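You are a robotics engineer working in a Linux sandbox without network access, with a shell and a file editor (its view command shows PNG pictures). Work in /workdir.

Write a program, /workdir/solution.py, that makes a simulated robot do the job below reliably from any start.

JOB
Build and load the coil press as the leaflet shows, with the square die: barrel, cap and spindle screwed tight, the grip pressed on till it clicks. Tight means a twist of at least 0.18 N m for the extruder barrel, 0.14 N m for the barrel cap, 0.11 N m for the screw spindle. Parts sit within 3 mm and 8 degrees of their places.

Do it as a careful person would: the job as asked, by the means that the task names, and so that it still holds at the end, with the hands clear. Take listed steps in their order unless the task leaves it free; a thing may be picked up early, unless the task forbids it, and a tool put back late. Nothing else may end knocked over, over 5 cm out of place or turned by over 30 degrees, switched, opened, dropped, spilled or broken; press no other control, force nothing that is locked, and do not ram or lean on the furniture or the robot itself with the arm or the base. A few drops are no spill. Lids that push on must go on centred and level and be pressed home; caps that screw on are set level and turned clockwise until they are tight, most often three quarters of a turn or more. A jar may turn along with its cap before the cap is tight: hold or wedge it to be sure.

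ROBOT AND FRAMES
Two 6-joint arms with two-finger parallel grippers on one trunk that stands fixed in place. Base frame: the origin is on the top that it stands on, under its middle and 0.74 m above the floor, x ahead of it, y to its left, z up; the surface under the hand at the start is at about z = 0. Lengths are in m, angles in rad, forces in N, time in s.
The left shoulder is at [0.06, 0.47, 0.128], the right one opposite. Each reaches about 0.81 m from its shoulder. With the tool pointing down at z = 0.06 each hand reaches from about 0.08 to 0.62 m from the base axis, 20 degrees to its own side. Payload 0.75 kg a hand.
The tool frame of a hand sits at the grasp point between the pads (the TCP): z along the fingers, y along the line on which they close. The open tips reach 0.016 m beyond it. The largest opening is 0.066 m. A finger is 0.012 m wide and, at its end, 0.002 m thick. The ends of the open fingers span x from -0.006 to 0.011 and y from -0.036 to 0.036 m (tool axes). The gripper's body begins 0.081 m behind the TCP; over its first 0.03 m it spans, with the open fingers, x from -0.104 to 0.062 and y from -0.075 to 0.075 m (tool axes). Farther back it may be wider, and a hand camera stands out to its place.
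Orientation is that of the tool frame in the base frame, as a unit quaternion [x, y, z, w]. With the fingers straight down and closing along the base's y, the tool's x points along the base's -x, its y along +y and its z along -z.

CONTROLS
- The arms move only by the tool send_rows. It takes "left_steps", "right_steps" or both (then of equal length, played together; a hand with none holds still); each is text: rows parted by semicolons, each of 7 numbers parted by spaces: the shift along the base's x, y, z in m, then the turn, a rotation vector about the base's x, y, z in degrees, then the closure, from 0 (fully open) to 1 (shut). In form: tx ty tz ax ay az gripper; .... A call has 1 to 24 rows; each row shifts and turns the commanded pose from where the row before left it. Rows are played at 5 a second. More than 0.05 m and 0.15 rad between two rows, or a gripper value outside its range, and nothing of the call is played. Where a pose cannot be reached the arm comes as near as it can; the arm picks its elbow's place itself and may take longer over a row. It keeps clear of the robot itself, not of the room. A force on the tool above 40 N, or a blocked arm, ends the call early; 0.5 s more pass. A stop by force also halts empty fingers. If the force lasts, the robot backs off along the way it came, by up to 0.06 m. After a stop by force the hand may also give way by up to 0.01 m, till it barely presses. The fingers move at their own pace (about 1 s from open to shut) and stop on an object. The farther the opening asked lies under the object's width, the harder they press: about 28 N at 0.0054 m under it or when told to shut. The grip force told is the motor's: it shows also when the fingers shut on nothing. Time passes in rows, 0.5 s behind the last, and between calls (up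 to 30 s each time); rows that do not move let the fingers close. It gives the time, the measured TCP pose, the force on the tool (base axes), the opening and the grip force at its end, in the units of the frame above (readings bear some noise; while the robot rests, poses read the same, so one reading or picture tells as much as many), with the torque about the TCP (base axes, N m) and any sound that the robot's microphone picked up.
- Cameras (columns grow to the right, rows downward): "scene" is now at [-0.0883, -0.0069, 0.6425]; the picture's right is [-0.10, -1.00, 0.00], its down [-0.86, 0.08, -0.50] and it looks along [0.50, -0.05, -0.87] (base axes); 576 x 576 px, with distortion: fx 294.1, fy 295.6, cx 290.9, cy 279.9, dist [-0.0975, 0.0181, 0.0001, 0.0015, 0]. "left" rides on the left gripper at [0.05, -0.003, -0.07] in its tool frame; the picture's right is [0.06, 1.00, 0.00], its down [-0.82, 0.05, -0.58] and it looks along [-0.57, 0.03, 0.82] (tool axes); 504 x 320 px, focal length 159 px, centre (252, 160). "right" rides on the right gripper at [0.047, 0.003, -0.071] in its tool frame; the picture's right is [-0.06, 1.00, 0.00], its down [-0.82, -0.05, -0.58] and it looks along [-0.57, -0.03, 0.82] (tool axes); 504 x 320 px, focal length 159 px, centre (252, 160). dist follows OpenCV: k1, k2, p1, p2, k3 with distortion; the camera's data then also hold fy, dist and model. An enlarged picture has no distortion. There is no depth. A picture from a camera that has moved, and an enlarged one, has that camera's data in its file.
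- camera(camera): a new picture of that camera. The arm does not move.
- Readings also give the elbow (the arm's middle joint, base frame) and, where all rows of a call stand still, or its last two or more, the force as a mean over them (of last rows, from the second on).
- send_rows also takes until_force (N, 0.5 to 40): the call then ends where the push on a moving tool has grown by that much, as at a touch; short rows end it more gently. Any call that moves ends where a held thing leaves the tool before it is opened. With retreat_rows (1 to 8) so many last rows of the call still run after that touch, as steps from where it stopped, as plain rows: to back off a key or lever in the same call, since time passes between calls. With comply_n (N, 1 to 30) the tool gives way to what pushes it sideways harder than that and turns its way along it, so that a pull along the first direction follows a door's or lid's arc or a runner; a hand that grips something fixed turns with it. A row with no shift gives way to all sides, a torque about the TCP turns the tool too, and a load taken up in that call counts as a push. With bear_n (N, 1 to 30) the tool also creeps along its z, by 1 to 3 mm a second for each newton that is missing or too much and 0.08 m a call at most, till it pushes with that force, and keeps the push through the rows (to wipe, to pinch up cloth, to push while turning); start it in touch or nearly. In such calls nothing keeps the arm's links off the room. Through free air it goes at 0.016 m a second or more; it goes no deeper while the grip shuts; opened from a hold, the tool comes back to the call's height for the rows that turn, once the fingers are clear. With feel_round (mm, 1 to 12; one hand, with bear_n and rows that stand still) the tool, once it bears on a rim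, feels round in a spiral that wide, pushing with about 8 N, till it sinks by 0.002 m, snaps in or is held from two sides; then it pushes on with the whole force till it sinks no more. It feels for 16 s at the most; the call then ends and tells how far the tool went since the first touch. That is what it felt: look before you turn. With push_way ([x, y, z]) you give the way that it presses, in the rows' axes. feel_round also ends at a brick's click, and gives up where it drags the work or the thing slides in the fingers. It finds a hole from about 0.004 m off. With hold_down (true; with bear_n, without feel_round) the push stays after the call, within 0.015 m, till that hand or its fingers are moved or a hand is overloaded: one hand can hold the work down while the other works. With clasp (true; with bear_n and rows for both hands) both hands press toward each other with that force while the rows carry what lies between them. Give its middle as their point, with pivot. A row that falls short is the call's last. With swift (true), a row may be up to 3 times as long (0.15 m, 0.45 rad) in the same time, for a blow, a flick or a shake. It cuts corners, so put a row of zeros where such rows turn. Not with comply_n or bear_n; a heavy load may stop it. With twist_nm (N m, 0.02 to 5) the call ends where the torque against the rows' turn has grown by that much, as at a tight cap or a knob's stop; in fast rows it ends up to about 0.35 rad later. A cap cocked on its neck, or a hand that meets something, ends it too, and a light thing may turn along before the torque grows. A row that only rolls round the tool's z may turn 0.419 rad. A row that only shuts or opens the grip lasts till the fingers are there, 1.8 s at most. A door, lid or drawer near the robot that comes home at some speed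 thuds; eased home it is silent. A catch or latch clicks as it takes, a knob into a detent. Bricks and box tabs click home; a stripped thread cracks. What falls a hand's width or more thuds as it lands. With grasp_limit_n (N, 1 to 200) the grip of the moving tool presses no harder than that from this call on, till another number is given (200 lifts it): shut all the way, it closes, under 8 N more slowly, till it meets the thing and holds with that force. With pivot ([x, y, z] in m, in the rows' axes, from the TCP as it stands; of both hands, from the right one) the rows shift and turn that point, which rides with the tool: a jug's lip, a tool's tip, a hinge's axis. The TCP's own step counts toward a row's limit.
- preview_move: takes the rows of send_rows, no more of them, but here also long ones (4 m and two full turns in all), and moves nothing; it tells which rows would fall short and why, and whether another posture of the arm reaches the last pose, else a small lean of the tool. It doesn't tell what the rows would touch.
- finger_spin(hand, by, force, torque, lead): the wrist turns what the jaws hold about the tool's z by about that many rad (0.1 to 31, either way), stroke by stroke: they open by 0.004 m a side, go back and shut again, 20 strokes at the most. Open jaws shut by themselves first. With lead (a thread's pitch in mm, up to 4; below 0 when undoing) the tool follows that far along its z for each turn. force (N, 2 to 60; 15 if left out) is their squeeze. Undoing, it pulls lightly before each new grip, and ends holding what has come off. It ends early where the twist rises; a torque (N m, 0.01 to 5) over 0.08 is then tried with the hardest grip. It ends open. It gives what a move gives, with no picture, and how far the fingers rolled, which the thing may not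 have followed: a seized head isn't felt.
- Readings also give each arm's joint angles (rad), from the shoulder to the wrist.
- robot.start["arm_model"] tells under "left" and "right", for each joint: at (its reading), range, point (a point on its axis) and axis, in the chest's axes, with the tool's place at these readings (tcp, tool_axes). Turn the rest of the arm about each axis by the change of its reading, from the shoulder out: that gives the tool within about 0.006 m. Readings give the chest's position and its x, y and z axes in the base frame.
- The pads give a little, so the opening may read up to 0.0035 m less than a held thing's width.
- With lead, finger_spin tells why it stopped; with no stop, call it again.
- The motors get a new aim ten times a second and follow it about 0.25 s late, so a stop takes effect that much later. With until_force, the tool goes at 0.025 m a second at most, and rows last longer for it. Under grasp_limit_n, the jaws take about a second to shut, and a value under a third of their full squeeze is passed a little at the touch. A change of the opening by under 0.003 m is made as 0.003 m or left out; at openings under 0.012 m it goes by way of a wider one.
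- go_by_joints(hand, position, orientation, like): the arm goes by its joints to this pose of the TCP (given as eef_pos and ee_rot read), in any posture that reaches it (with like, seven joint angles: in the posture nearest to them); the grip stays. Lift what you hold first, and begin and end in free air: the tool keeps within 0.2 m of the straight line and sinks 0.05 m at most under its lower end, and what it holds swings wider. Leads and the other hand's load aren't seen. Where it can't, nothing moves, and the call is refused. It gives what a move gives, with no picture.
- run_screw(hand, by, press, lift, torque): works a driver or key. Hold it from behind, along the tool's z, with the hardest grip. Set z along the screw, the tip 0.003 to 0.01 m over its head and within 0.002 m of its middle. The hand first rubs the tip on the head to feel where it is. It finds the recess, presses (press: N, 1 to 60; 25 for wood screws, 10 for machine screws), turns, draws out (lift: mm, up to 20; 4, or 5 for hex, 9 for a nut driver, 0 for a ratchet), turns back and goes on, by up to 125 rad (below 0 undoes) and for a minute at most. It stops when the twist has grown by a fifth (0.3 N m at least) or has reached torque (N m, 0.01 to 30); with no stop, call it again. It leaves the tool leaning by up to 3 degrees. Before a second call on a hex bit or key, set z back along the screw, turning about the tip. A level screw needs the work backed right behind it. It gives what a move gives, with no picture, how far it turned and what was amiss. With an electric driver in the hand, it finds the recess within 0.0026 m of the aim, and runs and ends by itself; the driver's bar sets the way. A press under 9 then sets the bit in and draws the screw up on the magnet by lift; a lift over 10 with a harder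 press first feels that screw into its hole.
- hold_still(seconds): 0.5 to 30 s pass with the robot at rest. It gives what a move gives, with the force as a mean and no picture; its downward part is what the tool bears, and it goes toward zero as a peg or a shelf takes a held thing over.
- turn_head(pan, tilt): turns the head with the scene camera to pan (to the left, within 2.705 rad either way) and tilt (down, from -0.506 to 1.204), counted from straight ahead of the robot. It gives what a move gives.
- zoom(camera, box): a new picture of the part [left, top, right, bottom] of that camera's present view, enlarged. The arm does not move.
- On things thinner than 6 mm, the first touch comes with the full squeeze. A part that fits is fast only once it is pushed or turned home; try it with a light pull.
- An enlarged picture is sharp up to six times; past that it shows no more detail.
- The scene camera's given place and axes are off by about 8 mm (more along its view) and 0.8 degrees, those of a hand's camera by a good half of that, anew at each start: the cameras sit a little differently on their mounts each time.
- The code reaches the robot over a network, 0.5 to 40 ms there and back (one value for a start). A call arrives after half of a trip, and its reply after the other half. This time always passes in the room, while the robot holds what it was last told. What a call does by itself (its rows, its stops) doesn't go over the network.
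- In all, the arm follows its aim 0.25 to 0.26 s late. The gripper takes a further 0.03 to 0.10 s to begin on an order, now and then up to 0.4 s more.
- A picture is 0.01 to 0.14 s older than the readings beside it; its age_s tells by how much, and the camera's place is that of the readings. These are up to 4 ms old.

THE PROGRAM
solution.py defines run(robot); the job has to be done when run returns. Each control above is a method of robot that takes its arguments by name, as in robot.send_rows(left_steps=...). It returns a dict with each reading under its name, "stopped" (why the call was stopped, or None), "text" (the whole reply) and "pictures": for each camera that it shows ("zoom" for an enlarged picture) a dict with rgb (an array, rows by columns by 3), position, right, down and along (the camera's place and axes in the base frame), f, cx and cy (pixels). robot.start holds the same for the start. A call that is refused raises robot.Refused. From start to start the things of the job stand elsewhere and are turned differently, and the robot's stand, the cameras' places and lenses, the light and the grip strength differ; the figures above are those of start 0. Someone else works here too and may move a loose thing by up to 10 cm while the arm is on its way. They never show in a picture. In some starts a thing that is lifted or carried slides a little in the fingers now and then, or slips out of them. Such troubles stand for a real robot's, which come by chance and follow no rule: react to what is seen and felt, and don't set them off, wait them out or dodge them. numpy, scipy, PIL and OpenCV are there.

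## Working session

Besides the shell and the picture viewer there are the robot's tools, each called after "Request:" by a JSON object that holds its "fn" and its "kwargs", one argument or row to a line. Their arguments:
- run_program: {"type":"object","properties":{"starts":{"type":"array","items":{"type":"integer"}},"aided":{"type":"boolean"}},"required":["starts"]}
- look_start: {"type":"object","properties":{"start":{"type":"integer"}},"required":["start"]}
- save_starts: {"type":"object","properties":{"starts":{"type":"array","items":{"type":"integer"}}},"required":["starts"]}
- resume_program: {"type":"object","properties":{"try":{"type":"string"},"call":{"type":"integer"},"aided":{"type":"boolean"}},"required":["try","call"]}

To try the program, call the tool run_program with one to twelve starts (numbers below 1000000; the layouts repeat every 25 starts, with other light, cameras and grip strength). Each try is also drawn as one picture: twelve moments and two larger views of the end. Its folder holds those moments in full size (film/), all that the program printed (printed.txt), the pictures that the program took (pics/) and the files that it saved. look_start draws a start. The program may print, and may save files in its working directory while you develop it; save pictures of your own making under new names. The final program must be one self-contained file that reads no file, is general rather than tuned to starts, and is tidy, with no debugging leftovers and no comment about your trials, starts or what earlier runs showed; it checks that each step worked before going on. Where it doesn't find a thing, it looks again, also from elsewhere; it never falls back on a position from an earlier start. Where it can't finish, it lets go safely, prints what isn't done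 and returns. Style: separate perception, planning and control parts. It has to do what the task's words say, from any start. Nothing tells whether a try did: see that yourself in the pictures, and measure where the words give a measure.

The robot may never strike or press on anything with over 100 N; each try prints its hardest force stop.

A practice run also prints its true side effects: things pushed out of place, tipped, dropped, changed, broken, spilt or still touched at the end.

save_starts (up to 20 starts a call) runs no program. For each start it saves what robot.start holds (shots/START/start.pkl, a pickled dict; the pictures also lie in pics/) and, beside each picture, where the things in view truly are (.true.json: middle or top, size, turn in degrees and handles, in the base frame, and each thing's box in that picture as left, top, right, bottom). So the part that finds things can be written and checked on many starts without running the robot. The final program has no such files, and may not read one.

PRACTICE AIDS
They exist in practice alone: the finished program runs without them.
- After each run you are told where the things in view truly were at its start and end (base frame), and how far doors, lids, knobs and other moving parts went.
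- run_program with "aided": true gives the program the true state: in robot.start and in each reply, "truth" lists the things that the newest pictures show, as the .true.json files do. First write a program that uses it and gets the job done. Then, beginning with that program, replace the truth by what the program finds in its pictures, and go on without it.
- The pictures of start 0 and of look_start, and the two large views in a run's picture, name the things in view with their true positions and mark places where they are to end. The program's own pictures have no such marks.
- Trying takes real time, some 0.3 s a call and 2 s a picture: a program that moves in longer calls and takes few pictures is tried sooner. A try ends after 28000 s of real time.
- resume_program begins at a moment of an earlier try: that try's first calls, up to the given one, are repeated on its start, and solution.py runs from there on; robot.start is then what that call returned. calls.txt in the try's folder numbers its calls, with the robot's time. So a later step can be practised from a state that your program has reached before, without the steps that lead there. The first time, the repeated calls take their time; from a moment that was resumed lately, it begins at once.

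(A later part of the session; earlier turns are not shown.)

```bash
cd /workdir; cat src/p3_planning.py
```

```text
# ======================================================================================
# Planning
# ======================================================================================

JOINTS = [0, 1, 3, 4, 5, 6]     # the readings list a third joint that these arms lack
HOVER = 0.04                    # height from which the hand comes down on a thing


class Chain:
    """Kinematics of one arm: waist, shoulder, elbow and a spherical wrist."""

    def __init__(self, start, hand):
        model = start["arm_model"][hand]
        points = np.array(model["point"]) + start["chest position"]
        at = np.array(model["at"])[JOINTS]
        self.limits = np.array(model["range"])[JOINTS]
        self.sense = np.sign(model["axis"][0][2])
        self.shoulder = points[1]
        upper = points[3] - points[1]
        self.upper, self.fore = norm(upper), norm(points[5] - points[3])
        self.hand = norm(np.add(model["tcp"], start["chest position"]) - points[5])
        self.crook = np.arctan2(upper @ heading(self.sense * at[0]), upper[2]) - at[1]

    def links(self, q):
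        """The elbow's place, the wrist's place and the tool's pose."""
        waist = rot_z(self.sense * q[0])
        elbow = self.shoulder + waist @ rot_y(q[1] + self.crook)[:, 2] * self.upper
        forearm = waist @ rot_y(q[1] + q[2])
        wrist = elbow + forearm[:, 2] * self.fore
        R = forearm @ rot_z(self.sense * q[3]) @ rot_y(q[4]) @ rot_z(self.sense * q[5])
        return elbow, wrist, Pose(R, wrist + R[:, 2] * self.hand)

    def forward(self, q):
        return self.links(q)[2]

    def jacobian(self, q, point):
        """How a point of the tool frame shifts, and the tool turns, with each joint."""
        tool = self.forward(q)
        moved = [self.forward(q + nudge) for nudge in 1e-5 * np.eye(6)]
        return np.array([np.r_[pose(point) - tool(point), rotvec(pose.R @ tool.R.T)]
                         for pose in moved]).T / 1e-5

    def stretch(self, pose):
        """How much of its full length the arm needs for a pose."""
        return norm(pose.at(-self.hand) - self.shoulder) / (self.upper + self.fore)

    def inverse(self, pose):
        """Joint angles for a pose, or as near to it as the arm stretches."""
        wrist = pose.at(-self.hand) - self.shoulder
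        azimuth, out, span = np.arctan2(wrist[1], wrist[0]), norm(wrist[:2]), norm(wrist)
        cosine = (self.upper ** 2 + span ** 2 - self.fore ** 2) / (2 * self.upper * span)
        upper = np.arctan2(out, wrist[2]) - np.arccos(np.clip(cosine, -1, 1))
        fore = np.arctan2(out - self.upper * np.sin(upper), wrist[2] - self.upper * np.cos(upper))
        rest = (rot_z(azimuth) @ rot_y(fore)).T @ pose.R
        return np.array([self.sense * azimuth, upper - self.crook, fore - upper + self.crook,
                         self.sense * np.arctan2(rest[1, 2], rest[0, 2]),
                         np.arccos(np.clip(rest[2, 2], -1, 1)),
                         self.sense * np.arctan2(rest[2, 1], -rest[2, 0])])

    def strain(self, pose):
        """How awkward a pose is: 0 is easy, infinity is out of range or singular."""
        q, stretch = self.inverse(pose), self.stretch(pose)
        room = np.minimum(q - self.limits[:, 0], self.limits[:, 1] - q).min()
        if not 0.3 < stretch < 0.975 or room < 0.17 or q[4] < 0.2:
            return np.inf
        return (12 * max(stretch - 0.87, 0) + 1.5 * max(0.6 - q[4], 0) + max(0.5 - room, 0)
                + 0.1 * abs(q[3]) + 0.05 * abs(q[5]))

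    def facing(self, point, lean=0.0, roll=0.0, swing=0.0):
        """A tool pose: pointing down, leant outward (or swung aside from that), rolled."""
        out = point - self.shoulder
        R = rot_z(np.arctan2(out[1], out[0]) + swing) @ rot_y(np.pi - lean) @ rot_z(roll)
        return Pose(R, point)


def hand_spheres(opening, load=()):
    """The gripper, and the points of what it holds, as rows of x, y, z, radius."""
    body = [(x, y, z) for x in np.linspace(-0.104, 0.062, 8) for y in np.linspace(-0.075, 0.075, 7)
            for z in (-0.081, -0.111) if x > -0.06 or abs(y) < 0.04]
    fingers = np.hstack([finger_points(opening, 1), finger_points(opening, -1)]).reshape(-1, 3)
    points = np.vstack([fingers, np.reshape(load, (-1, 3))])
    bulges = [(0.05, 0, -0.07, 0.017), (-0.075, 0, -0.125, 0.035), (0, 0, -0.135, 0.05),
              (0, 0, -0.17, 0.045)]
    return np.vstack([np.column_stack([points, np.zeros(len(points))]),
                      np.column_stack([body, np.full(len(body), 0.003)]), bulges])


def arm_spheres(chain, q, hand):
    elbow, wrist, tool = chain.links(q)
    return np.vstack([np.column_stack([tool(hand[:, :3]), hand[:, 3]]),
                      np.linspace([*wrist, 0.045], [*elbow, 0.068], 9),
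                      np.linspace([*elbow, 0.068], [*chain.shoulder, 0.068], 7)[1:-2]])


class World:
    """Where everything stands, as far as it is known."""

    def __init__(self):
        self.places = {}        # pose of each loose or built-in part, and of the fixtures
        self.built = []

    def press(self):
        """The shape of the press's top parts as built so far, in the stand's frame."""
        layers = [STAND, *self.built]
        drawn = [part for part in layers if part is STAND or part.thread][-2:]
        return stacked([(part.shape, part.seat) for part in drawn],
                       [(part.shape, part.seat) for part in layers if part not in drawn])

    def floor(self, points, margin=0.0):
        """The height of the table or the board under points, the board widened by a margin."""
        local = np.abs(self.places[BOARD].inv(points))
        return BOARD.height * (local < BOARD.shape.bounds[1] + margin)[..., :2].all(-1)

    def rested(self, part, pose, eye, leeway):
        """A sighted pose, moved along the line of sight until it rests on the floor, within a leeway."""
        points, sight = pose(part.shape.hull), part.middle(pose) - eye
        sunk = (self.floor(points, -0.006) - points[:, 2]).max()
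        raised = (points[:, 2] - self.floor(points, 0.006)).min()
        lift = max(sunk - 0.001, 0) - max(raised - leeway - 0.009 * (part in RAILS), 0)
        return pose.shifted(lift * sight / min(sight[2], -0.5 * norm(sight)))

    def neighbours(self, part):
        """The small things so near a loose part that they may be in the fingers' way."""
        outline = self.places[part](part.shape.hull)
        return [other for other, pose in self.places.items()
                if other in ORDER + BYSTANDERS and other not in [part, *self.built]
                and other.shape.distance(pose.inv(outline)).min() < 0.03]

    def move_press(self, stand):
        self.places[STAND] = stand
        self.places.update({part: stand.shifted(part.seat * Z) for part in self.built})

    def clearance(self, spheres, ignore=(), table=True):
        """The least gap, up to 0.1, between the spheres and any thing not ignored."""
        points, radii = spheres[:, :3], spheres[:, 3]
        gap = min(float((points[:, 2] - radii).min()), 0.1) if table else 0.1
        for thing, pose in self.places.items():
            if thing not in ignore:
                local = pose.inv(points)
                low, high = thing.shape.bounds
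                near = np.maximum(low - local, local - high).max(1) - radii < gap
                if near.any():
                    gap = min(gap, float((thing.shape.distance(local[near]) - radii[near]).min()))
        return gap


def joint_span(a, b):
    return float((np.abs(b - a) * [2.2, 2.2, 1.6, 1, 1, 0.8]).max())


def grasp(part, azimuth, lean, side=1):
    """A tool pose in a part's frame, leaning from its axis; the ring is taken by its wall."""
    height = part.hold + 0.005 * abs(np.sin(lean)) + 0.004 * np.cos(lean)
    wall = side * 0.02515 * Y * (part is RING)
    return Pose(rot_z(azimuth) @ rot_y(np.pi - lean), height * Z) @ Pose(p=wall - PINCH)


def grasps(part, pose):
    """Ways to take a part from above: its pose, with x turned downhill, and a grasp of that."""
    leans = np.radians([-65, -50, -35, -20, 0, 15, 24, 32, 40, 48, 56, 64])
    for end in ends(part, pose):
        if end.axis[2] < 0.9:
            end = end @ Pose(rot_z(np.arctan2(-end.R[2, 1], -end.R[2, 0])))
        for azimuth, lean, side in product(around(24), leans, (1, -1)[:1 + (part is RING)]):
            way = grasp(part, azimuth, lean, side)
            tool = end @ way
            if tool.axis[2] < -0.55 and abs(tool.R[2, 1]) < 0.4:
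                yield end, way


def bearing(tool):
    """The azimuth that a tool faces, square to the line on which its fingers close."""
    return float(np.arctan2(-tool.R[0, 1], tool.R[1, 1]))


def approach_width(part):
    return min(part.width + 0.02, FULL_OPENING)


@dataclass
class Carry:
    """A way to bring a part from one pose to another in one grasp."""
    cost: float
    source: Pose
    grasp: Pose
    target: Pose


class Planner:
    """Finds postures, routes and grasps for one arm that keep clear of the world."""

    def __init__(self, world, arm):
        self.world, self.arm, self.chain = world, arm, arm.chain
        self.hand = arm.spheres()
        self.settings = {}

    def gap(self, q, hand=None, ignore=()):
        spheres = arm_spheres(self.chain, q, self.hand if hand is None else hand)
        return self.world.clearance(spheres, ignore)

    def route(self, goal, margin=0.025):
        """Joint postures that lead to the goal posture, raising the arm where need be."""
        start = self.arm.q
        ends = [(q, min(self.gap(q), margin) - 0.003) for q in (start, goal)]

        def clear(a, b):
            return all(self.gap(q) >= min(margin, *(gap + 0.06 * joint_span(q, end)
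                                                    for end, gap in ends))
                       for q in np.linspace(a, b, 2 + int(joint_span(a, b) / 0.05)))

        def raised(q, by):
            return np.clip(q + by * np.array([0, -1, 0.2, 0, 0.5, 0]), *self.chain.limits.T)

        lifts = sorted(product((0, 0.12, 0.25, 0.45, 0.7), repeat=2), key=sum)
        detours = [[raised(start, a), raised(goal, b)] for a, b in lifts]
        chance = np.random.default_rng(0)
        for a, b in lifts[3:] * 3:
            via = raised((start + goal) / 2, 0.4) + chance.normal(0, 0.3, 6) * [1, 1, 1, 0, 0, 0]
            detours.append([raised(start, a), via, raised(goal, b)])
        for detour in detours:
            corners = [start, *detour, goal]
            if all(clear(a, b) for a, b in zip(corners, corners[1:])):
                return corners[1:]
        raise Trouble(f"the {self.arm.hand} arm has no free way")

    def viewpoints(self, point, distances=(0.085, 0.13, 0.2)):
        """Tool poses from which the hand's camera sees a point well, the easiest first."""
        found = []
        for distance, lean, roll, swing in product(distances, (0, 0.3, 0.6, 0.9),
                                                   np.arange(-3, 4) * 0.85, (0, -0.7, 0.7)):
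            tool = self.chain.facing(point, lean, roll, swing) @ Pose(p=(-0.015, 0, -distance))
            askew = angle_between(point - tool(self.arm.mount.p), -Z)
            cost = self.chain.strain(tool) + 0.6 * max(askew - 0.4, 0) + 0.2 * lean + 3 * distance
            if ((lean or not swing) and cost < np.inf and askew < 1.05
                    and self.gap(self.chain.inverse(tool)) > 0.03):
                found.append((cost, tool))
        return [tool for _, tool in sorted(found, key=lambda entry: entry[0])]

    def overviews(self, point):
        """Tool poses from which the hand's camera looks nearly straight down on a point."""
        found, inward = [], unit((self.chain.shoulder - point) * [1, 1, 0])
        for slant, lean, roll, swing in product((0.1, 0.2, 0.3), (0, 0.3, 0.6, 0.9, 1.1),
                                                np.arange(-6, 7) * 0.45, (0, -0.6, 0.6)):
            R = self.chain.facing(point, lean, roll, swing).R
            tool = Pose(R, point + 0.1 * (Z + slant * inward) - R @ self.arm.mount.p)
            view = self.arm.outlook(tool)
            off_centre = np.abs(2 * view.project(point) / view.size - 1).max()
            cost = self.chain.strain(tool) + 3 * slant + 0.5 * off_centre
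            if cost < np.inf and off_centre < 0.7 and self.gap(self.chain.inverse(tool)) > 0.015:
                if self.arm.mask(view, tool).shows(view.project([point]))[0]:
                    found.append((cost, tool))
        return [tool for _, tool in sorted(found, key=lambda entry: entry[0])]

    def vantages(self, tool, shape, pose, level):
        """Poses near a tool pose that show a shape past the load, above all from a level up."""
        aside, found = tool.R[:, 1], []
        for side, back, up in product((0, 0.035, -0.035, 0.065, -0.065), (0, 0.03, 0.06, -0.03),
                                      (0.02, 0.045, 0.07)):
            near = tool.shifted(side * aside - back * np.cross(aside, Z) + up * Z)
            if self.chain.strain(near) < np.inf and self.gap(self.chain.inverse(near)) > 0.008:
                view = self.arm.mask(self.arm.outlook(near), near)
                points, pixels, _ = edges_in_picture(view, shape, pose, 3)
                shown = view.shows(pixels)
                steep = unit(view.pose.p - [*pose.p[:2], level])[2]
                worth = shown.mean() + np.mean([0, *shown[points[:, 2] > level]]) + min(steep, 0.55)
                found.append((5 * norm(near.p - tool.p) - worth, near))
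        return [near for _, near in sorted(found, key=lambda entry: entry[0])]

    def has_room(self, part, tool):
        """Whether the hand can come straight down to a part at this tool pose, and shut."""
        margin = min(part.hold / 2, 0.002)
        hand = np.vstack([hand_spheres(approach_width(part)), hand_spheres(part.width)[:16]])
        return all(self.chain.strain(tool.shifted(up * Z)) < np.inf
                   and self.gap(self.chain.inverse(tool.shifted(up * Z)), hand, [part]) > margin
                   for up in (0, 0.02, HOVER))

    def setting(self, part, way, targets, turn=0.0):
        """The cost and pose of the easiest target for a part in this grasp, to be turned there."""
        def cost(target):
            tool = target @ way
            key = (turn, *np.round(np.r_[200 * tool.p, 20 * tool.R[:, :2].ravel()]))
            if key not in self.settings:
                tools = [tool.turned(rot_z(-angle), target.p) for angle in {0, turn / 2, turn}]
                strain = max(map(self.chain.strain, tools))
                fits = strain < np.inf and all(self.has_room(part, pose.shifted(0.004 * Z))
                                               for pose in tools)
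                self.settings[key] = strain + 0.3 * angle_between(tool.axis, -Z) if fits else np.inf
            return self.settings[key]

        return min(((cost(target), target) for target in targets), key=lambda pair: pair[0])

    def carry(self, part, source, targets, turn=0.0):
        """The easiest way to take a part to one of the targets(grasp); its cost may be infinite."""
        picks = []
        for end, way in grasps(part, source):
            tool = end @ way
            picks.append((self.chain.strain(tool) + 1.5 * abs(tool.R[2, 1])
                          + 0.4 * angle_between(tool.axis, -Z) + 0.5 * max(way.R[2, 0], 0),
                          end, way))
        best = Carry(np.inf, source, None, None)
        outline = source(part.shape.hull)
        lift = np.clip((self.world.floor(outline) - outline[:, 2]).max(), 0, 0.003) * Z
        for cost, end, way in sorted(picks, key=lambda pick: pick[0]):
            if cost + 0.2 >= best.cost:
                break
            setting, target = self.setting(part, way, targets(way), turn)
            if cost + 1.5 * setting < best.cost and self.has_room(part, (end @ way).shifted(lift)):
                best = Carry(cost + 1.5 * setting, end, way, target)
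        return best

    def upright(self, point, way):
        """Upright poses at a point that turn a grasp of the part to various bearings."""
        ahead = bearing(self.chain.facing(point))
        return [Pose(rot_z(ahead + swing - bearing(way)), point)
                for swing in np.radians([0, 18, -18, 34, -34, 50, -50, 70, -70, 150, -150])]

    def entries(self, part, way):
        """The poses in which a part in this grasp can begin to enter the press."""
        stand = self.world.places[STAND]
        if part is DIE:
            return [Pose(rot_z(yaw), stand.at(part.entry)) for yaw in around(4, stand.yaw)]
        return self.upright(stand.at(part.entry), way)

    def delivery(self, part, source):
        """The easiest way to take a part straight to the press."""
        return self.carry(part, source, lambda way: self.entries(part, way), first_turn(part))

    def unloading(self):
        """A way to set the load down on any free spot, held as it is, whatever its attitude."""
        part, held = self.arm.part, self.arm.held
        for lean, spot in product((0.6, 0.3, 0.9, 0), free_spots(self.world, part, [self.arm])):
            load = self.chain.facing(spot, lean) @ held
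            load = load.shifted(spot - [*part.middle(load)[:2], load(part.shape.hull)[:, 2].min()])
            if self.has_room(part, (load @ held.inv).shifted(0.004 * Z)):
                return Carry(0, None, held.inv, load)
        raise Trouble(f"there is no room to put down the {part.name}")

    def stroke(self, part, pose):
        """Lean, first bearing and angle of a long and easy stroke for screwing a part."""
        ahead, found = bearing(self.chain.facing(pose.p)), []
        for lean, half, swing in product(np.radians([15, 24, 32, 40, 48, 56]),
                                         (0.75, 0.6, 0.45, 0.3), (0, 0.3, -0.3)):
            tools = [Pose(p=pose.p) @ grasp(part, ahead + swing + k * half, lean)
                     for k in (1, 0.5, 0, -0.5, -1)]
            cost = max(map(self.chain.strain, tools)) - 1.5 * half + 0.2 * lean
            found.append((cost, tools, (lean, ahead + swing + half, 2 * half)))
        for cost, tools, stroke in sorted(found, key=lambda entry: entry[0]):
            if cost < np.inf and all(self.has_room(part, tool) for tool in tools):
                return stroke
        raise Trouble(f"the hand has no room to turn the {part.name}")


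def first_turn(part):
    """How far a part is turned in the grasp that brought it, so that its thread takes."""
    return 1.0 if part.thread else 0.0


def free_spots(world, part, arms):
    """Places of the board with room for a part, the one that the arms reach best first."""
    board, found = world.places[BOARD], []
    radius = max(part.shape.bounds[1][0], part.height / 2)
    for x, y in product(np.arange(-0.3, 0.301, 0.02), np.arange(-0.11, 0.111, 0.02)):
        spot = board([x, y, BOARD.height])
        room = world.clearance(np.array([[*spot + 0.02 * Z, 0]]), [part, BOARD], False) - radius
        if room > 0.012 and abs(y) + radius < 0.135:
            reach = max(norm(spot - arm.chain.shoulder) for arm in arms)
            found.append((reach - 1.5 * min(room, 0.045), spot))
    spots = []
    for _, spot in sorted(found, key=lambda entry: entry[0]):
        if all(norm(spot - other) > 0.035 for other in spots):
            spots.append(spot)
    return spots[:10]


def ferrying(world, part, arm, builder):
    """The easiest way for an arm to lay a part where the builder can take it to the press."""
    mover, taker = Planner(world, arm), Planner(world, builder)
    spots = free_spots(world, part, [arm, builder])
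    level = Pose(rot_y(np.pi / 2), (-part.height / 2, 0, part.shape.bounds[1][0]))
    choices = [[Pose(p=spot)] for spot in spots if part.stands]
    choices += [[Pose(rot_z(yaw), spot) @ level for yaw in around(12)]
                for spot in spots if part.lies]
    best = Carry(np.inf, None, None, None)
    for count, rests in enumerate(choices):
        if best.cost < 2.2 + 0.4 * count:
            break
        for rest in rests:
            def targets(way):
                return mover.upright(rest.p, way) if rest.axis[2] > 0.9 else [rest]

            if arm.part:
                cost, target = mover.setting(part, arm.held.inv, targets(arm.held.inv))
                carry = Carry(1.5 * cost, None, arm.held.inv, target)
            else:
                carry = mover.carry(part, world.places[part], targets)
            if carry.cost + 0.5 < best.cost:
                carry.cost += taker.delivery(part, rest).cost
                best = min(best, carry, key=lambda c: c.cost)
    return best
```

```bash
cd /workdir; cat src/p4_control.py
```

```text
# ======================================================================================
# Control
# ======================================================================================

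FULL_OPENING = 0.066
DROOP = np.array([0, -20.5, -6, 0, 0, 0]) / 1000        # mean of command minus reading
PLAY = np.array([2.2, 16, 7.6, 2.4, 2.8, 3.3]) / 1000   # half of each joint's dead band
STIFFNESS = np.array([43, 265, 227, 78, 37, 10.4])      # N m per rad


class Link:
    """Passes calls to the robot and keeps the newest readings."""

    def __init__(self, robot):
        self.robot, self.now = robot, robot.start

    def __call__(self, control, **arguments):
        try:
            reply = getattr(self.robot, control)(**arguments)
        except self.robot.Refused as refusal:
            raise Trouble(f"the robot refused: {refusal}") from refusal
        if "left_eef_pos" in reply:
            self.now = reply
        return reply


class Arm:
    """One arm with its camera. Its poses are corrected for the joints' zero errors."""

    def __init__(self, link, hand):
        self.link, self.hand = link, hand
        self.chain = Chain(link.now, hand)
        self.offsets = np.zeros(6)      # true joint angles minus their readings
        self.shift = np.zeros(3)        # from the frame of its readings to the working frame
        self.slack = np.zeros(6)        # where each command stands in its dead band
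        self.closure = 0.0
        self.parked = False
        self.lens = link.now["pictures"][hand]
        given = self.read_pose.inv @ camera_pose(self.lens)
        self.mount, self.mount_fit = find_mount(View(self.lens, given), self.opening)
        self.part, self.held = None, None       # what it holds, and where in the tool frame

    def read(self, name):
        return self.link.now[f"{self.hand}_{name}"]

    @property
    def read_pose(self):
        return Pose(Rotation.from_quat(self.read("ee_rot")).as_matrix(), self.read("eef_pos"))

    @property
    def q(self):
        return self.chain.inverse(self.read_pose.shifted(self.shift)) + self.offsets

    @property
    def pose(self):
        return self.chain.forward(self.q)

    @property
    def eye(self):
        return self.pose(self.mount.p)

    @property
    def opening(self):
        return self.read("opening")

    @property
    def load(self):
        """The pose of what it holds."""
        return self.pose @ self.held

    def rebase(self, shift):
        self.shift = self.shift + shift
        self.chain.shoulder = self.chain.shoulder + shift

    def spheres(self):
        load = self.held(self.part.shape.hull) if self.part else ()
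        return hand_spheres(self.opening, load)

    def carrying(self, target, tool):
        """The tool pose nearest to a given one that puts the load's foot and axis on a target."""
        load = tool @ self.held
        R = turn_onto(load.axis, target.axis)
        if self.part is DIE:
            R = rot_z(wrap(target.yaw - Pose(R @ load.R).yaw, np.pi / 2)) @ R
        return tool.turned(R, load.p).shifted(target.p - load.p)

    def send(self, steps, **options):
        """Play rows of shift and turn; returns why they were stopped, if they were."""
        for first in range(0, len(steps), 24):
            rows = [" ".join(f"{v:.6f}" for v in (*step[:3], *np.degrees(step[3:]), self.closure))
                    for step in steps[first:first + 24]]
            reply = self.link("send_rows", **{f"{self.hand}_steps": ";".join(rows)}, **options)
            if reply["stopped"]:
                self.relax()
                return reply["stopped"]
        return None

    def relax(self):
        """Note that the robot has put the command onto the measured pose."""
        self.slack = np.clip(-DROOP, -PLAY, PLAY)

    def follow(self, path, force=None, rest=1, **options):
        """Go through joint postures, one a row, taking up the dead bands on the way.

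        With a force, the tool is taken to be in touch, and bears on the work that hard.
        """
        start = last = self.q
        aims, slack = [start + self.slack], np.clip(self.slack, -PLAY, PLAY)
        for q in path:
            moving = np.abs(q - last) > 0.25 * np.sqrt(PLAY * 0.002)
            slack = np.where(moving, np.sign(q - last) * PLAY, slack)
            last = np.where(moving, q, last)
            bend = 0 if force is None else force @ self.chain.jacobian(q, PINCH)[:3] / STIFFNESS
            aims.append(last + slack + bend)
        poses = [self.chain.forward(aim - self.offsets + DROOP) for aim in aims]
        steps = []
        for a, b in zip(poses, poses[1:]):
            step = np.r_[b.p - a.p, rotvec(b.R @ a.R.T)]
            count = 1 + int(max(norm(step[:3]) / 0.048, norm(step[3:]) / 0.145))
            steps += [step / count] * count
        stopped = self.send(steps + [np.zeros(6)] * rest, **options)
        if not stopped:
            self.slack = aims[-1] - self.q
        if not stopped and force is None:
            moved = (np.abs(self.q - start) > 0.004) & (np.abs(slack) == PLAY)
            self.slack = np.where(moved, slack, np.clip(self.slack, -PLAY, PLAY))
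        return stopped

    def line(self, goal, step=0.012, **options):
        """Go straight to a pose, by about step a row."""
        start = self.pose
        span = max(norm(goal.p - start.p), 0.15 * norm(rotvec(goal.R @ start.R.T)))
        count = 1 + int(span / step)
        path = [self.chain.inverse(start.toward(goal, (i + 1) / count)) for i in range(count)]
        return self.follow(path, **options)

    def swing(self, start, centre, angle, sink=0.0, **options):
        """Turn from a pose about the vertical through a point, sinking by so much."""
        shares = np.linspace(0, 1, 2 + int(abs(angle) / 0.125))[1:]
        poses = [start.turned(rot_z(s * angle), centre).shifted(-s * sink * Z) for s in shares]
        return self.follow([self.chain.inverse(pose) for pose in poses], **options)

    def settle(self, goal, point=PINCH, aside=0.0005, height=0.0015, tilt=0.02, tries=8):
        """Correct until a point of the tool frame is in its place within these tolerances.

        Joints that would have to cross their dead band first are spared where others will do.
        """
        weights, stalled = 1 / np.array([aside, aside, height, tilt, tilt, tilt]), []
        for _ in range(tries):
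            q, pose = self.q, self.pose
            miss = weights * np.r_[goal(point) - pose(point), rotvec(goal.R @ pose.R.T)]
            slopes = weights[:, None] * self.chain.jacobian(q, point)

            def correction(free):
                used = slopes * free
                damping = np.diag(0.02 * (slopes ** 2).sum(0))
                step = np.linalg.solve(used.T @ used + damping, used.T @ miss)
                doubt = 0.12 * (np.abs(np.sign(step) * PLAY - self.slack) + np.abs(step) + PLAY / 4)
                return norm(np.r_[slopes @ step - miss, (slopes * doubt * free).ravel()]), step

            _, step = min(map(correction, product((0, 1), repeat=6)), key=lambda c: c[0])
            if norm(miss) < 1 or not step.any() or self.follow([q + step]):
                break
            if norm(slopes @ (self.q - q)) > 0.25 * norm(slopes @ step):
                stalled = []
            elif np.abs(sum(stalled := [*stalled, step])).max() > 0.012:    # something is in the way
                self.slack = self.slack + sum(stalled)
                break

    def travel(self, postures):
        """Go by the joints through some postures, easing in and out."""
        corners = np.array([self.q, *postures])
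        marks = np.r_[0, np.cumsum([joint_span(a, b) + 1e-9 for a, b in zip(corners, corners[1:])])]
        share = np.linspace(0, 1, 3 + int(marks[-1] / 0.08))[1:]
        along = marks[-1] * (share - 0.12 * np.sin(2 * np.pi * share))
        return self.follow(np.column_stack([np.interp(along, marks, q) for q in corners.T]))

    def open(self, width=FULL_OPENING):
        gripping = self.closure == 1
        self.closure = float(np.clip(1 - width / FULL_OPENING, 0, 1))
        self.send([np.zeros(6)])
        if gripping:
            self.relax()
        self.part = self.held = None

    def shut(self, squeeze):
        self.closure = 1.0
        self.send([np.zeros(6)], grasp_limit_n=squeeze)

    def bear_down(self, force):
        """Press straight down for a moment; returns whether something was heard to click."""
        self.send([np.zeros(6)] * 8, bear_n=force, push_way=[0, 0, -1])
        self.relax()
        return any(sound in self.link.now["text"] for sound in ("snap", "click"))

    def outlook(self, tool):
        """The geometry of the hand's whole view at a tool pose."""
        return View(self.lens, tool @ self.mount)

    def mask(self, view, tool, load=True):
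        """Hide the fingers in a view, and what they hold."""
        for side in (1, -1):
            view.hide(tool(finger_points(self.opening, side)), 2)
        if load and self.part:
            view.hide_body(self.part.shape, tool @ self.held)
        return view

    def look(self, points=None, margin=0.0, load=True):
        """A new view from the hand, enlarged on some points."""
        view = take_view(self.link, self.hand, self.outlook(self.pose), points, margin)
        return self.mask(view, self.pose, load)


def take_view(link, camera, whole, points, margin):
    """A new picture of a camera whose whole view is given, enlarged to show some points."""
    share, centre = 1.0, whole.size / 2
    if points is not None:
        pixels = whole.project(points)
        extent = np.ptp(pixels, axis=0) + 2 * margin / max(whole.pixel_size(points.mean(0)), 1e-4)
        share = np.clip((extent / whole.size).max(), 1 / 5.5, 1)
        centre = (pixels.min(0) + pixels.max(0)) / 2
    half = whole.size * share / 2
    centre = np.clip(centre, half, whole.size - half)
    box = [float(v) for v in (*(centre - half), *(centre + half))]
    return View(link("zoom", camera=camera, box=box)["pictures"]["zoom"], whole.pose)
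```

```bash
cd /workdir; cat src/p5_job.py
```

```text
# ======================================================================================
# Handling
# ======================================================================================

AREA = (-0.045, -0.6), (0.78, 0.6)   # the part of the table that the arms work on


def leaning(pose, by, about, count=4):
    """The pose, and the pose tipped to several sides about a point."""
    return [pose] + [pose.turned(rot(by * heading(a)), about) for a in around(count)]


def matched(part, pose, seen):
    """A pose of a round part, moved onto a sighting of it without turning it about its axis."""
    seen = max(ends(part, seen), key=lambda end: end.axis @ pose.axis)
    axis = Z if seen.axis[2] > 0.994 else seen.axis
    middle = part.middle(pose)
    pose = pose.turned(turn_onto(pose.axis, axis), middle).shifted(part.middle(seen) - middle)
    if part is DIE:
        pose = pose @ Pose(rot_z(wrap((pose.inv @ seen).yaw, np.pi / 2)))
    return pose


def distinct(chain, tools, count):
    """The first few of some tool poses that differ clearly from each other."""
    chosen = []
    for tool in tools:
        if len(chosen) < count and all(
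                joint_span(chain.inverse(tool), chain.inverse(other)) > 0.5 for other in chosen):
            chosen.append(tool)
    return chosen


class Workshop:
    """Finds, takes and lays down things with either arm, and keeps track of them."""

    def __init__(self, robot):
        self.link = Link(robot)
        self.world = World()
        self.world.places[MAST] = Pose()
        self.arms = [Arm(self.link, "left"), Arm(self.link, "right")]
        self.scene = None
        self.cloths = None
        self.refuted = []       # parts, each with a point where a hand looked for it in vain
        self.last_seen = {}

    def planner(self, arm):
        return Planner(self.world, arm)

    def by_nearness(self, point):
        return sorted(self.arms, key=lambda arm: norm(arm.chain.shoulder - point))

    @property
    def builder(self):
        """The arm that reaches the press best."""
        return self.by_nearness(self.world.places[STAND].p)[0]

    def travel(self, arm, tool):
        if stopped := arm.travel(self.planner(arm).route(arm.chain.inverse(tool))):
            raise Trouble(stopped)

    def park(self, arm):
        if not arm.parked:
            side = np.sign(arm.chain.shoulder[1])
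            self.travel(arm, arm.chain.facing(arm.chain.shoulder + [0.24, 0.12 * side, 0.15]))
            arm.parked = True

    def go(self, arm, tool):
        """Bring the tool to a pose through free air, with the other arm out of the way."""
        self.park(self.arms[arm is self.arms[0]])
        arm.parked = False
        self.travel(arm, tool)

    def set_up(self, pan):
        """Find everything with the head turned so, and tie both arms to what it sees."""
        self.link("turn_head", pan=pan, tilt=1.05)
        self.scene = View(self.link("camera", camera="scene")["pictures"]["scene"])
        self.find_furniture()
        self.survey()
        for arm in self.by_nearness(self.world.places[STAND].p)[::-1]:
            self.calibrate(arm)

    def photograph(self):
        """Enlarged views of the whole table from the head, with the arms aside."""
        for arm in self.arms:
            self.park(arm)
        xs, ys = (np.linspace(a, b, 2 + int((b - a) / 0.44)) for a, b in zip(*AREA))
        tiles = [np.array([(x, y, 0) for x in xs[i:i + 2] for y in ys[j:j + 2]])
                 for i in range(len(xs) - 1) for j in range(len(ys) - 1)]
        return [take_view(self.link, "scene", self.scene, tile, 0.012) for tile in tiles]

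    def find_furniture(self):
        """Find the leaflet and the board, and correct the scene camera's pose by the board."""
        views = self.photograph()
        coarse, fine = overhead(views, *AREA, 0.003), overhead(views, *AREA)
        leaflet = find_leaflet(coarse)
        for table, face in product((coarse, fine), leaflet_faces(leaflet) if leaflet else ()):
            table.hide(face, 3)
        board = find_flat(coarse, BOARD.shape, [*np.mean(AREA, axis=0), 0], 0.33)
        board = locate(fine, BOARD.shape, None, [board.pose], 0.005)
        if board.edges < 0.35:
            raise Trouble("the board is not in sight")
        level = Pose().turned(turn_onto(board.pose.axis, Z), self.scene.pose.p)
        level = level.shifted(-level(board.pose.p)[2] * Z)
        for view in [self.scene, *views]:
            view.pose = level @ view.pose
        self.world.places[BOARD] = level @ board.pose
        if leaflet:
            self.world.places[LEAFLET] = find_leaflet(overhead(views, *AREA, 0.003))

    def survey(self):
        """Find the press, the cloths and all loose parts from the head."""
        world, table = self.world, overhead(self.photograph(), *AREA)
        self.hide_furniture(table)
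        stand = find_stand(table, world.press(), world.floor)
        if stand.edges > 0.35 and norm(stand.pose.p - world.places.get(STAND, Pose()).p) > 0.015:
            world.move_press(Pose(rot_z(stand.pose.yaw), [*stand.pose.p[:2], BOARD.height]))
        if STAND not in world.places:
            raise Trouble("the stand is not in sight")
        for part in [STAND, *world.built]:
            table.hide_body(part.shape, world.places[part])
        cloths, corner = find_cloths(table), table.on_level((0, 0), 0)
        world.places.pop(self.cloths, None)
        self.cloths = Part("cloths", None, Heap(cloths[::4, ::4], 4 * table.pixel_size(corner)))
        world.places[self.cloths] = Pose(rot_z(np.pi), corner)
        table.hide_mask(cloths | find_floor(table))
        loose = [part for part in ORDER + BYSTANDERS if part not in world.built]
        for part, pose in find_parts(table, loose, world.floor, self.refuted).items():
            known = world.places.get(part)
            if not known or norm(part.middle(pose) - part.middle(known)) > 0.015:
                world.places[part] = pose

    def hide_furniture(self, view):
        if LEAFLET in self.world.places:
            for face in leaflet_faces(self.world.places[LEAFLET]):
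                view.hide(face, 6)
        view.hide([0.056 * heading(a) + back * X for a in around(12) for back in (0, -0.15)])
        for arm in self.arms:
            view.hide([arm.chain.shoulder * [1, 1, 0] + radius * heading(a) + z * Z
                       for a in around(12) for z, radius in ((0, 0.12), (0.2, 0.07))])

    def search(self, part):
        """Look for a lost part: from the head, and then from the hands near where it last was."""
        world = self.world
        self.survey()
        if part in world.places and sum(other is part for other, _ in self.refuted) < 2:
            return
        last = self.last_seen.get(part, world.places[STAND].p)
        points = [np.array([x, y, 0]) for x in np.arange(0.03, 0.75, 0.17)
                  for y in np.arange(-0.425, 0.43, 0.17)]
        for point in sorted(points, key=lambda point: norm(point - last))[:12]:
            arm = self.by_nearness(point)[0]
            for tool in self.planner(arm).viewpoints(point, (0.2, 0.26))[:1]:
                self.go(arm, tool)
                view = arm.look(point + 0.11 * np.array([X, -X, Y, -Y]))
                for other, pose in world.places.items():
                    if other is not part and other in [STAND, *ORDER, *BYSTANDERS]:
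                        view.hide_body(other.shape, pose, 1)
                seen = max(scan(view, part, world.floor), key=lambda s: s.score, default=None)
                if seen and seen.sure:
                    world.places[part] = seen.pose
                    return
        if part not in world.places:
            raise Trouble(f"the {part.name} is nowhere to be seen")

    def sight(self, arm, part, guesses, radius, shape=None, doubt=FREE):
        """Look for a part, or another shape in its frame, near some guessed poses."""
        colour = None if shape else part.colour
        shape = shape or part.shape
        outline = shape.hull[:32 * len(shape.tubes)]
        view = arm.look(np.vstack([guess(outline) for guess in guesses]), radius + 0.005,
                        arm.part is not part)
        return locate(view, shape, colour, guesses, radius, doubt)

    def calibrate(self, arm):
        """Find the arm's joint zero errors from several views of the stand."""
        stand = surveyed = self.world.places[STAND]
        choices = self.planner(arm).viewpoints(stand.at(0.06), (0.08, 0.13, 0.2))
        taken, sightings, misfit = [], [], np.inf
        while choices and len(taken) < 12 and len(sightings) < 7:
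            tool = choices[0] if not taken else max(choices, key=lambda tool: min(
                joint_span(arm.chain.inverse(tool), q) for q in taken) - arm.chain.strain(tool)
                - 5 * norm(tool.p - stand.at(0.06)))
            choices.remove(tool)
            taken.append(arm.chain.inverse(tool))
            self.go(arm, tool)
            doubt = (0.07, 0.035, 0.02)[min(len(sightings), 2)]
            seen = self.sight(arm, STAND, leaning(stand, 1.5 * doubt, stand.at(0.06)), doubt)
            if seen.edges > 0.55:
                sightings.append((arm.q - arm.offsets, arm.pose.inv @ seen.pose))
                arm.offsets, stand, misfit = fit_offsets(arm.chain, sightings, surveyed)
        if len(sightings) < 4 or misfit > 2 or norm(surveyed.p - stand.p) > 0.04:
            raise Trouble(f"the {arm.hand} hand's views of the stand do not agree")
        arm.rebase(surveyed.p - stand.p)

    def find(self, arm, part):
        """Look at a loose part and its neighbours from close by, from elsewhere if need be."""
        places = self.world.places
        middle = self.last_seen[part] = part.middle(places[part])
        arm.open()
        for tool in distinct(arm.chain, self.planner(arm).viewpoints(middle), 2):
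            self.go(arm, tool)
            seen = self.sight(arm, part, attitudes(part, middle), 0.03)
            if seen.sure:
                pose = max(ends(part, seen.pose), key=lambda end: end.axis[2])
                places[part] = self.world.rested(part, matched(part, pose, pose), arm.eye, 0.002)
                for other in self.world.neighbours(part):
                    seen = self.sight(arm, other, [places[other]], 0.012)
                    if seen.sure:
                        places[other] = seen.pose
                return
        del places[part]
        self.refuted.append((part, middle))
        raise Trouble(f"the {part.name} is not where it was seen")

    def pick(self, arm, part, carry):
        arm.open(approach_width(part))
        self.go(arm, (carry.source @ carry.grasp).shifted(HOVER * Z))
        seen = self.sight(arm, part, [carry.source], 0.01, part.shape)
        source = self.world.rested(part, matched(part, carry.source, seen.pose), arm.eye, 0.006)
        if not seen.sure or angle_between(source.axis, carry.source.axis) > 0.3:
            del self.world.places[part]
            raise Trouble(f"the {part.name} does not lie as it was seen")
        tool = source @ carry.grasp
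        arm.line(tool.shifted(0.003 * Z))
        arm.settle(tool, aside=0.0015, height=0.001 if part is RING else 0.0015, tilt=0.03)
        arm.shut(part.squeeze)
        if not -0.004 < arm.opening - part.width < max(0.1 * part.width, 0.002):
            self.let_go(arm, part)
            raise Trouble(f"the fingers missed the {part.name}")
        arm.part, arm.held = part, arm.pose.inv @ source
        del self.world.places[part]
        self.refuted = [pair for pair in self.refuted if pair[0] is not part]
        if part in RAILS:
            self.world.places.setdefault(RAILS[part], Pose(self.world.places[BOARD].R, source.at(-0.008)))
        arm.line(tool.shifted(HOVER * Z))
        self.check_load(arm)

    def check_load(self, arm):
        """Measure how the part sits in the fingers now: it may have slid or slipped out."""
        part, pose = arm.part, arm.load
        self.last_seen[part] = pose.p
        if arm.opening < part.width - 0.0045 and part is not SPINDLE or arm.opening < 0.002:
            arm.open()
            raise Trouble(f"the {part.name} slipped out of the fingers")
        seen = self.sight(arm, part, [pose], 0.004, part.shape)
        if seen.edges < 0.6:
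            pivoted = [pose.turned(rot(angle * arm.pose.R[:, 1]), arm.pose(PINCH))
                       for angle in np.arange(-0.75, 0.76, 0.15)]
            seen = max(seen, self.sight(arm, part, pivoted, 0.015, part.shape), key=lambda s: s.score)
        if seen.edges > 0.45:
            arm.held = arm.pose.inv @ seen.pose @ Pose(rot_z(
                0 if part is DIE else (seen.pose.inv @ pose).yaw))

    def let_go(self, arm, part):
        """Open the fingers and draw the hand up, clear of the part."""
        arm.open(min(part.width + 0.014, FULL_OPENING))
        arm.line(arm.pose.shifted(0.035 * Z - 0.01 * arm.pose.axis))

    def lay_down(self, arm, carry):
        part, tool = arm.part, carry.target @ carry.grasp
        self.go(arm, tool.shifted(HOVER * Z))
        self.check_load(arm)
        if self.planner(arm).has_room(part, (level := arm.carrying(carry.target, tool)).shifted(0.004 * Z)):
            tool = level
        above = (tool @ arm.held)(part.shape.hull)[:, 2].min() - self.world.floor(carry.target.p)
        arm.line(tool.shifted((0.006 - above) * Z))
        arm.line(tool.shifted((-0.002 - above) * Z), 0.002)
        self.world.places[part] = arm.load
        self.let_go(arm, part)

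    def put_aside(self, arm):
        """Lay what an arm holds on the board: ready for a new grasp, or else just as it is held."""
        carry = ferrying(self.world, arm.part, arm, self.builder)
        if carry.cost == np.inf:
            carry = self.planner(arm).unloading()
        self.lay_down(arm, carry)

    def take(self, part):
        """Take a loose part in a grasp that brings it to the press, or lay it where that can be done."""
        source = self.world.places[part]
        costs = {arm: self.planner(arm).delivery(part, source).cost for arm in self.arms}
        for arm in sorted(self.by_nearness(source.p), key=lambda arm: min(costs[arm], 2.6)):
            if not self.planner(arm).viewpoints(part.middle(source)):
                continue
            self.find(arm, part)
            direct = self.planner(arm).delivery(part, self.world.places[part])
            if direct.cost < 3:
                return self.pick(arm, part, direct)
            carry = ferrying(self.world, part, arm, self.builder)
            if direct.cost < carry.cost:
                return self.pick(arm, part, direct)
            if carry.cost < np.inf:
                self.pick(arm, part, carry)
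                return self.lay_down(arm, carry)
        self.refuted.append((part, part.middle(self.world.places.pop(part))))
        raise Trouble(f"no hand can take the {part.name} as it lies")

    def fetch(self, part):
        """Returns the arm that then holds the part, ready for the press."""
        for _ in range(4):
            for arm in self.arms:
                if arm.part is part:
                    return arm
            if part not in self.world.places:
                self.search(part)
            self.take(part)
        raise Trouble(f"no grasp of the {part.name} reaches the press")
```

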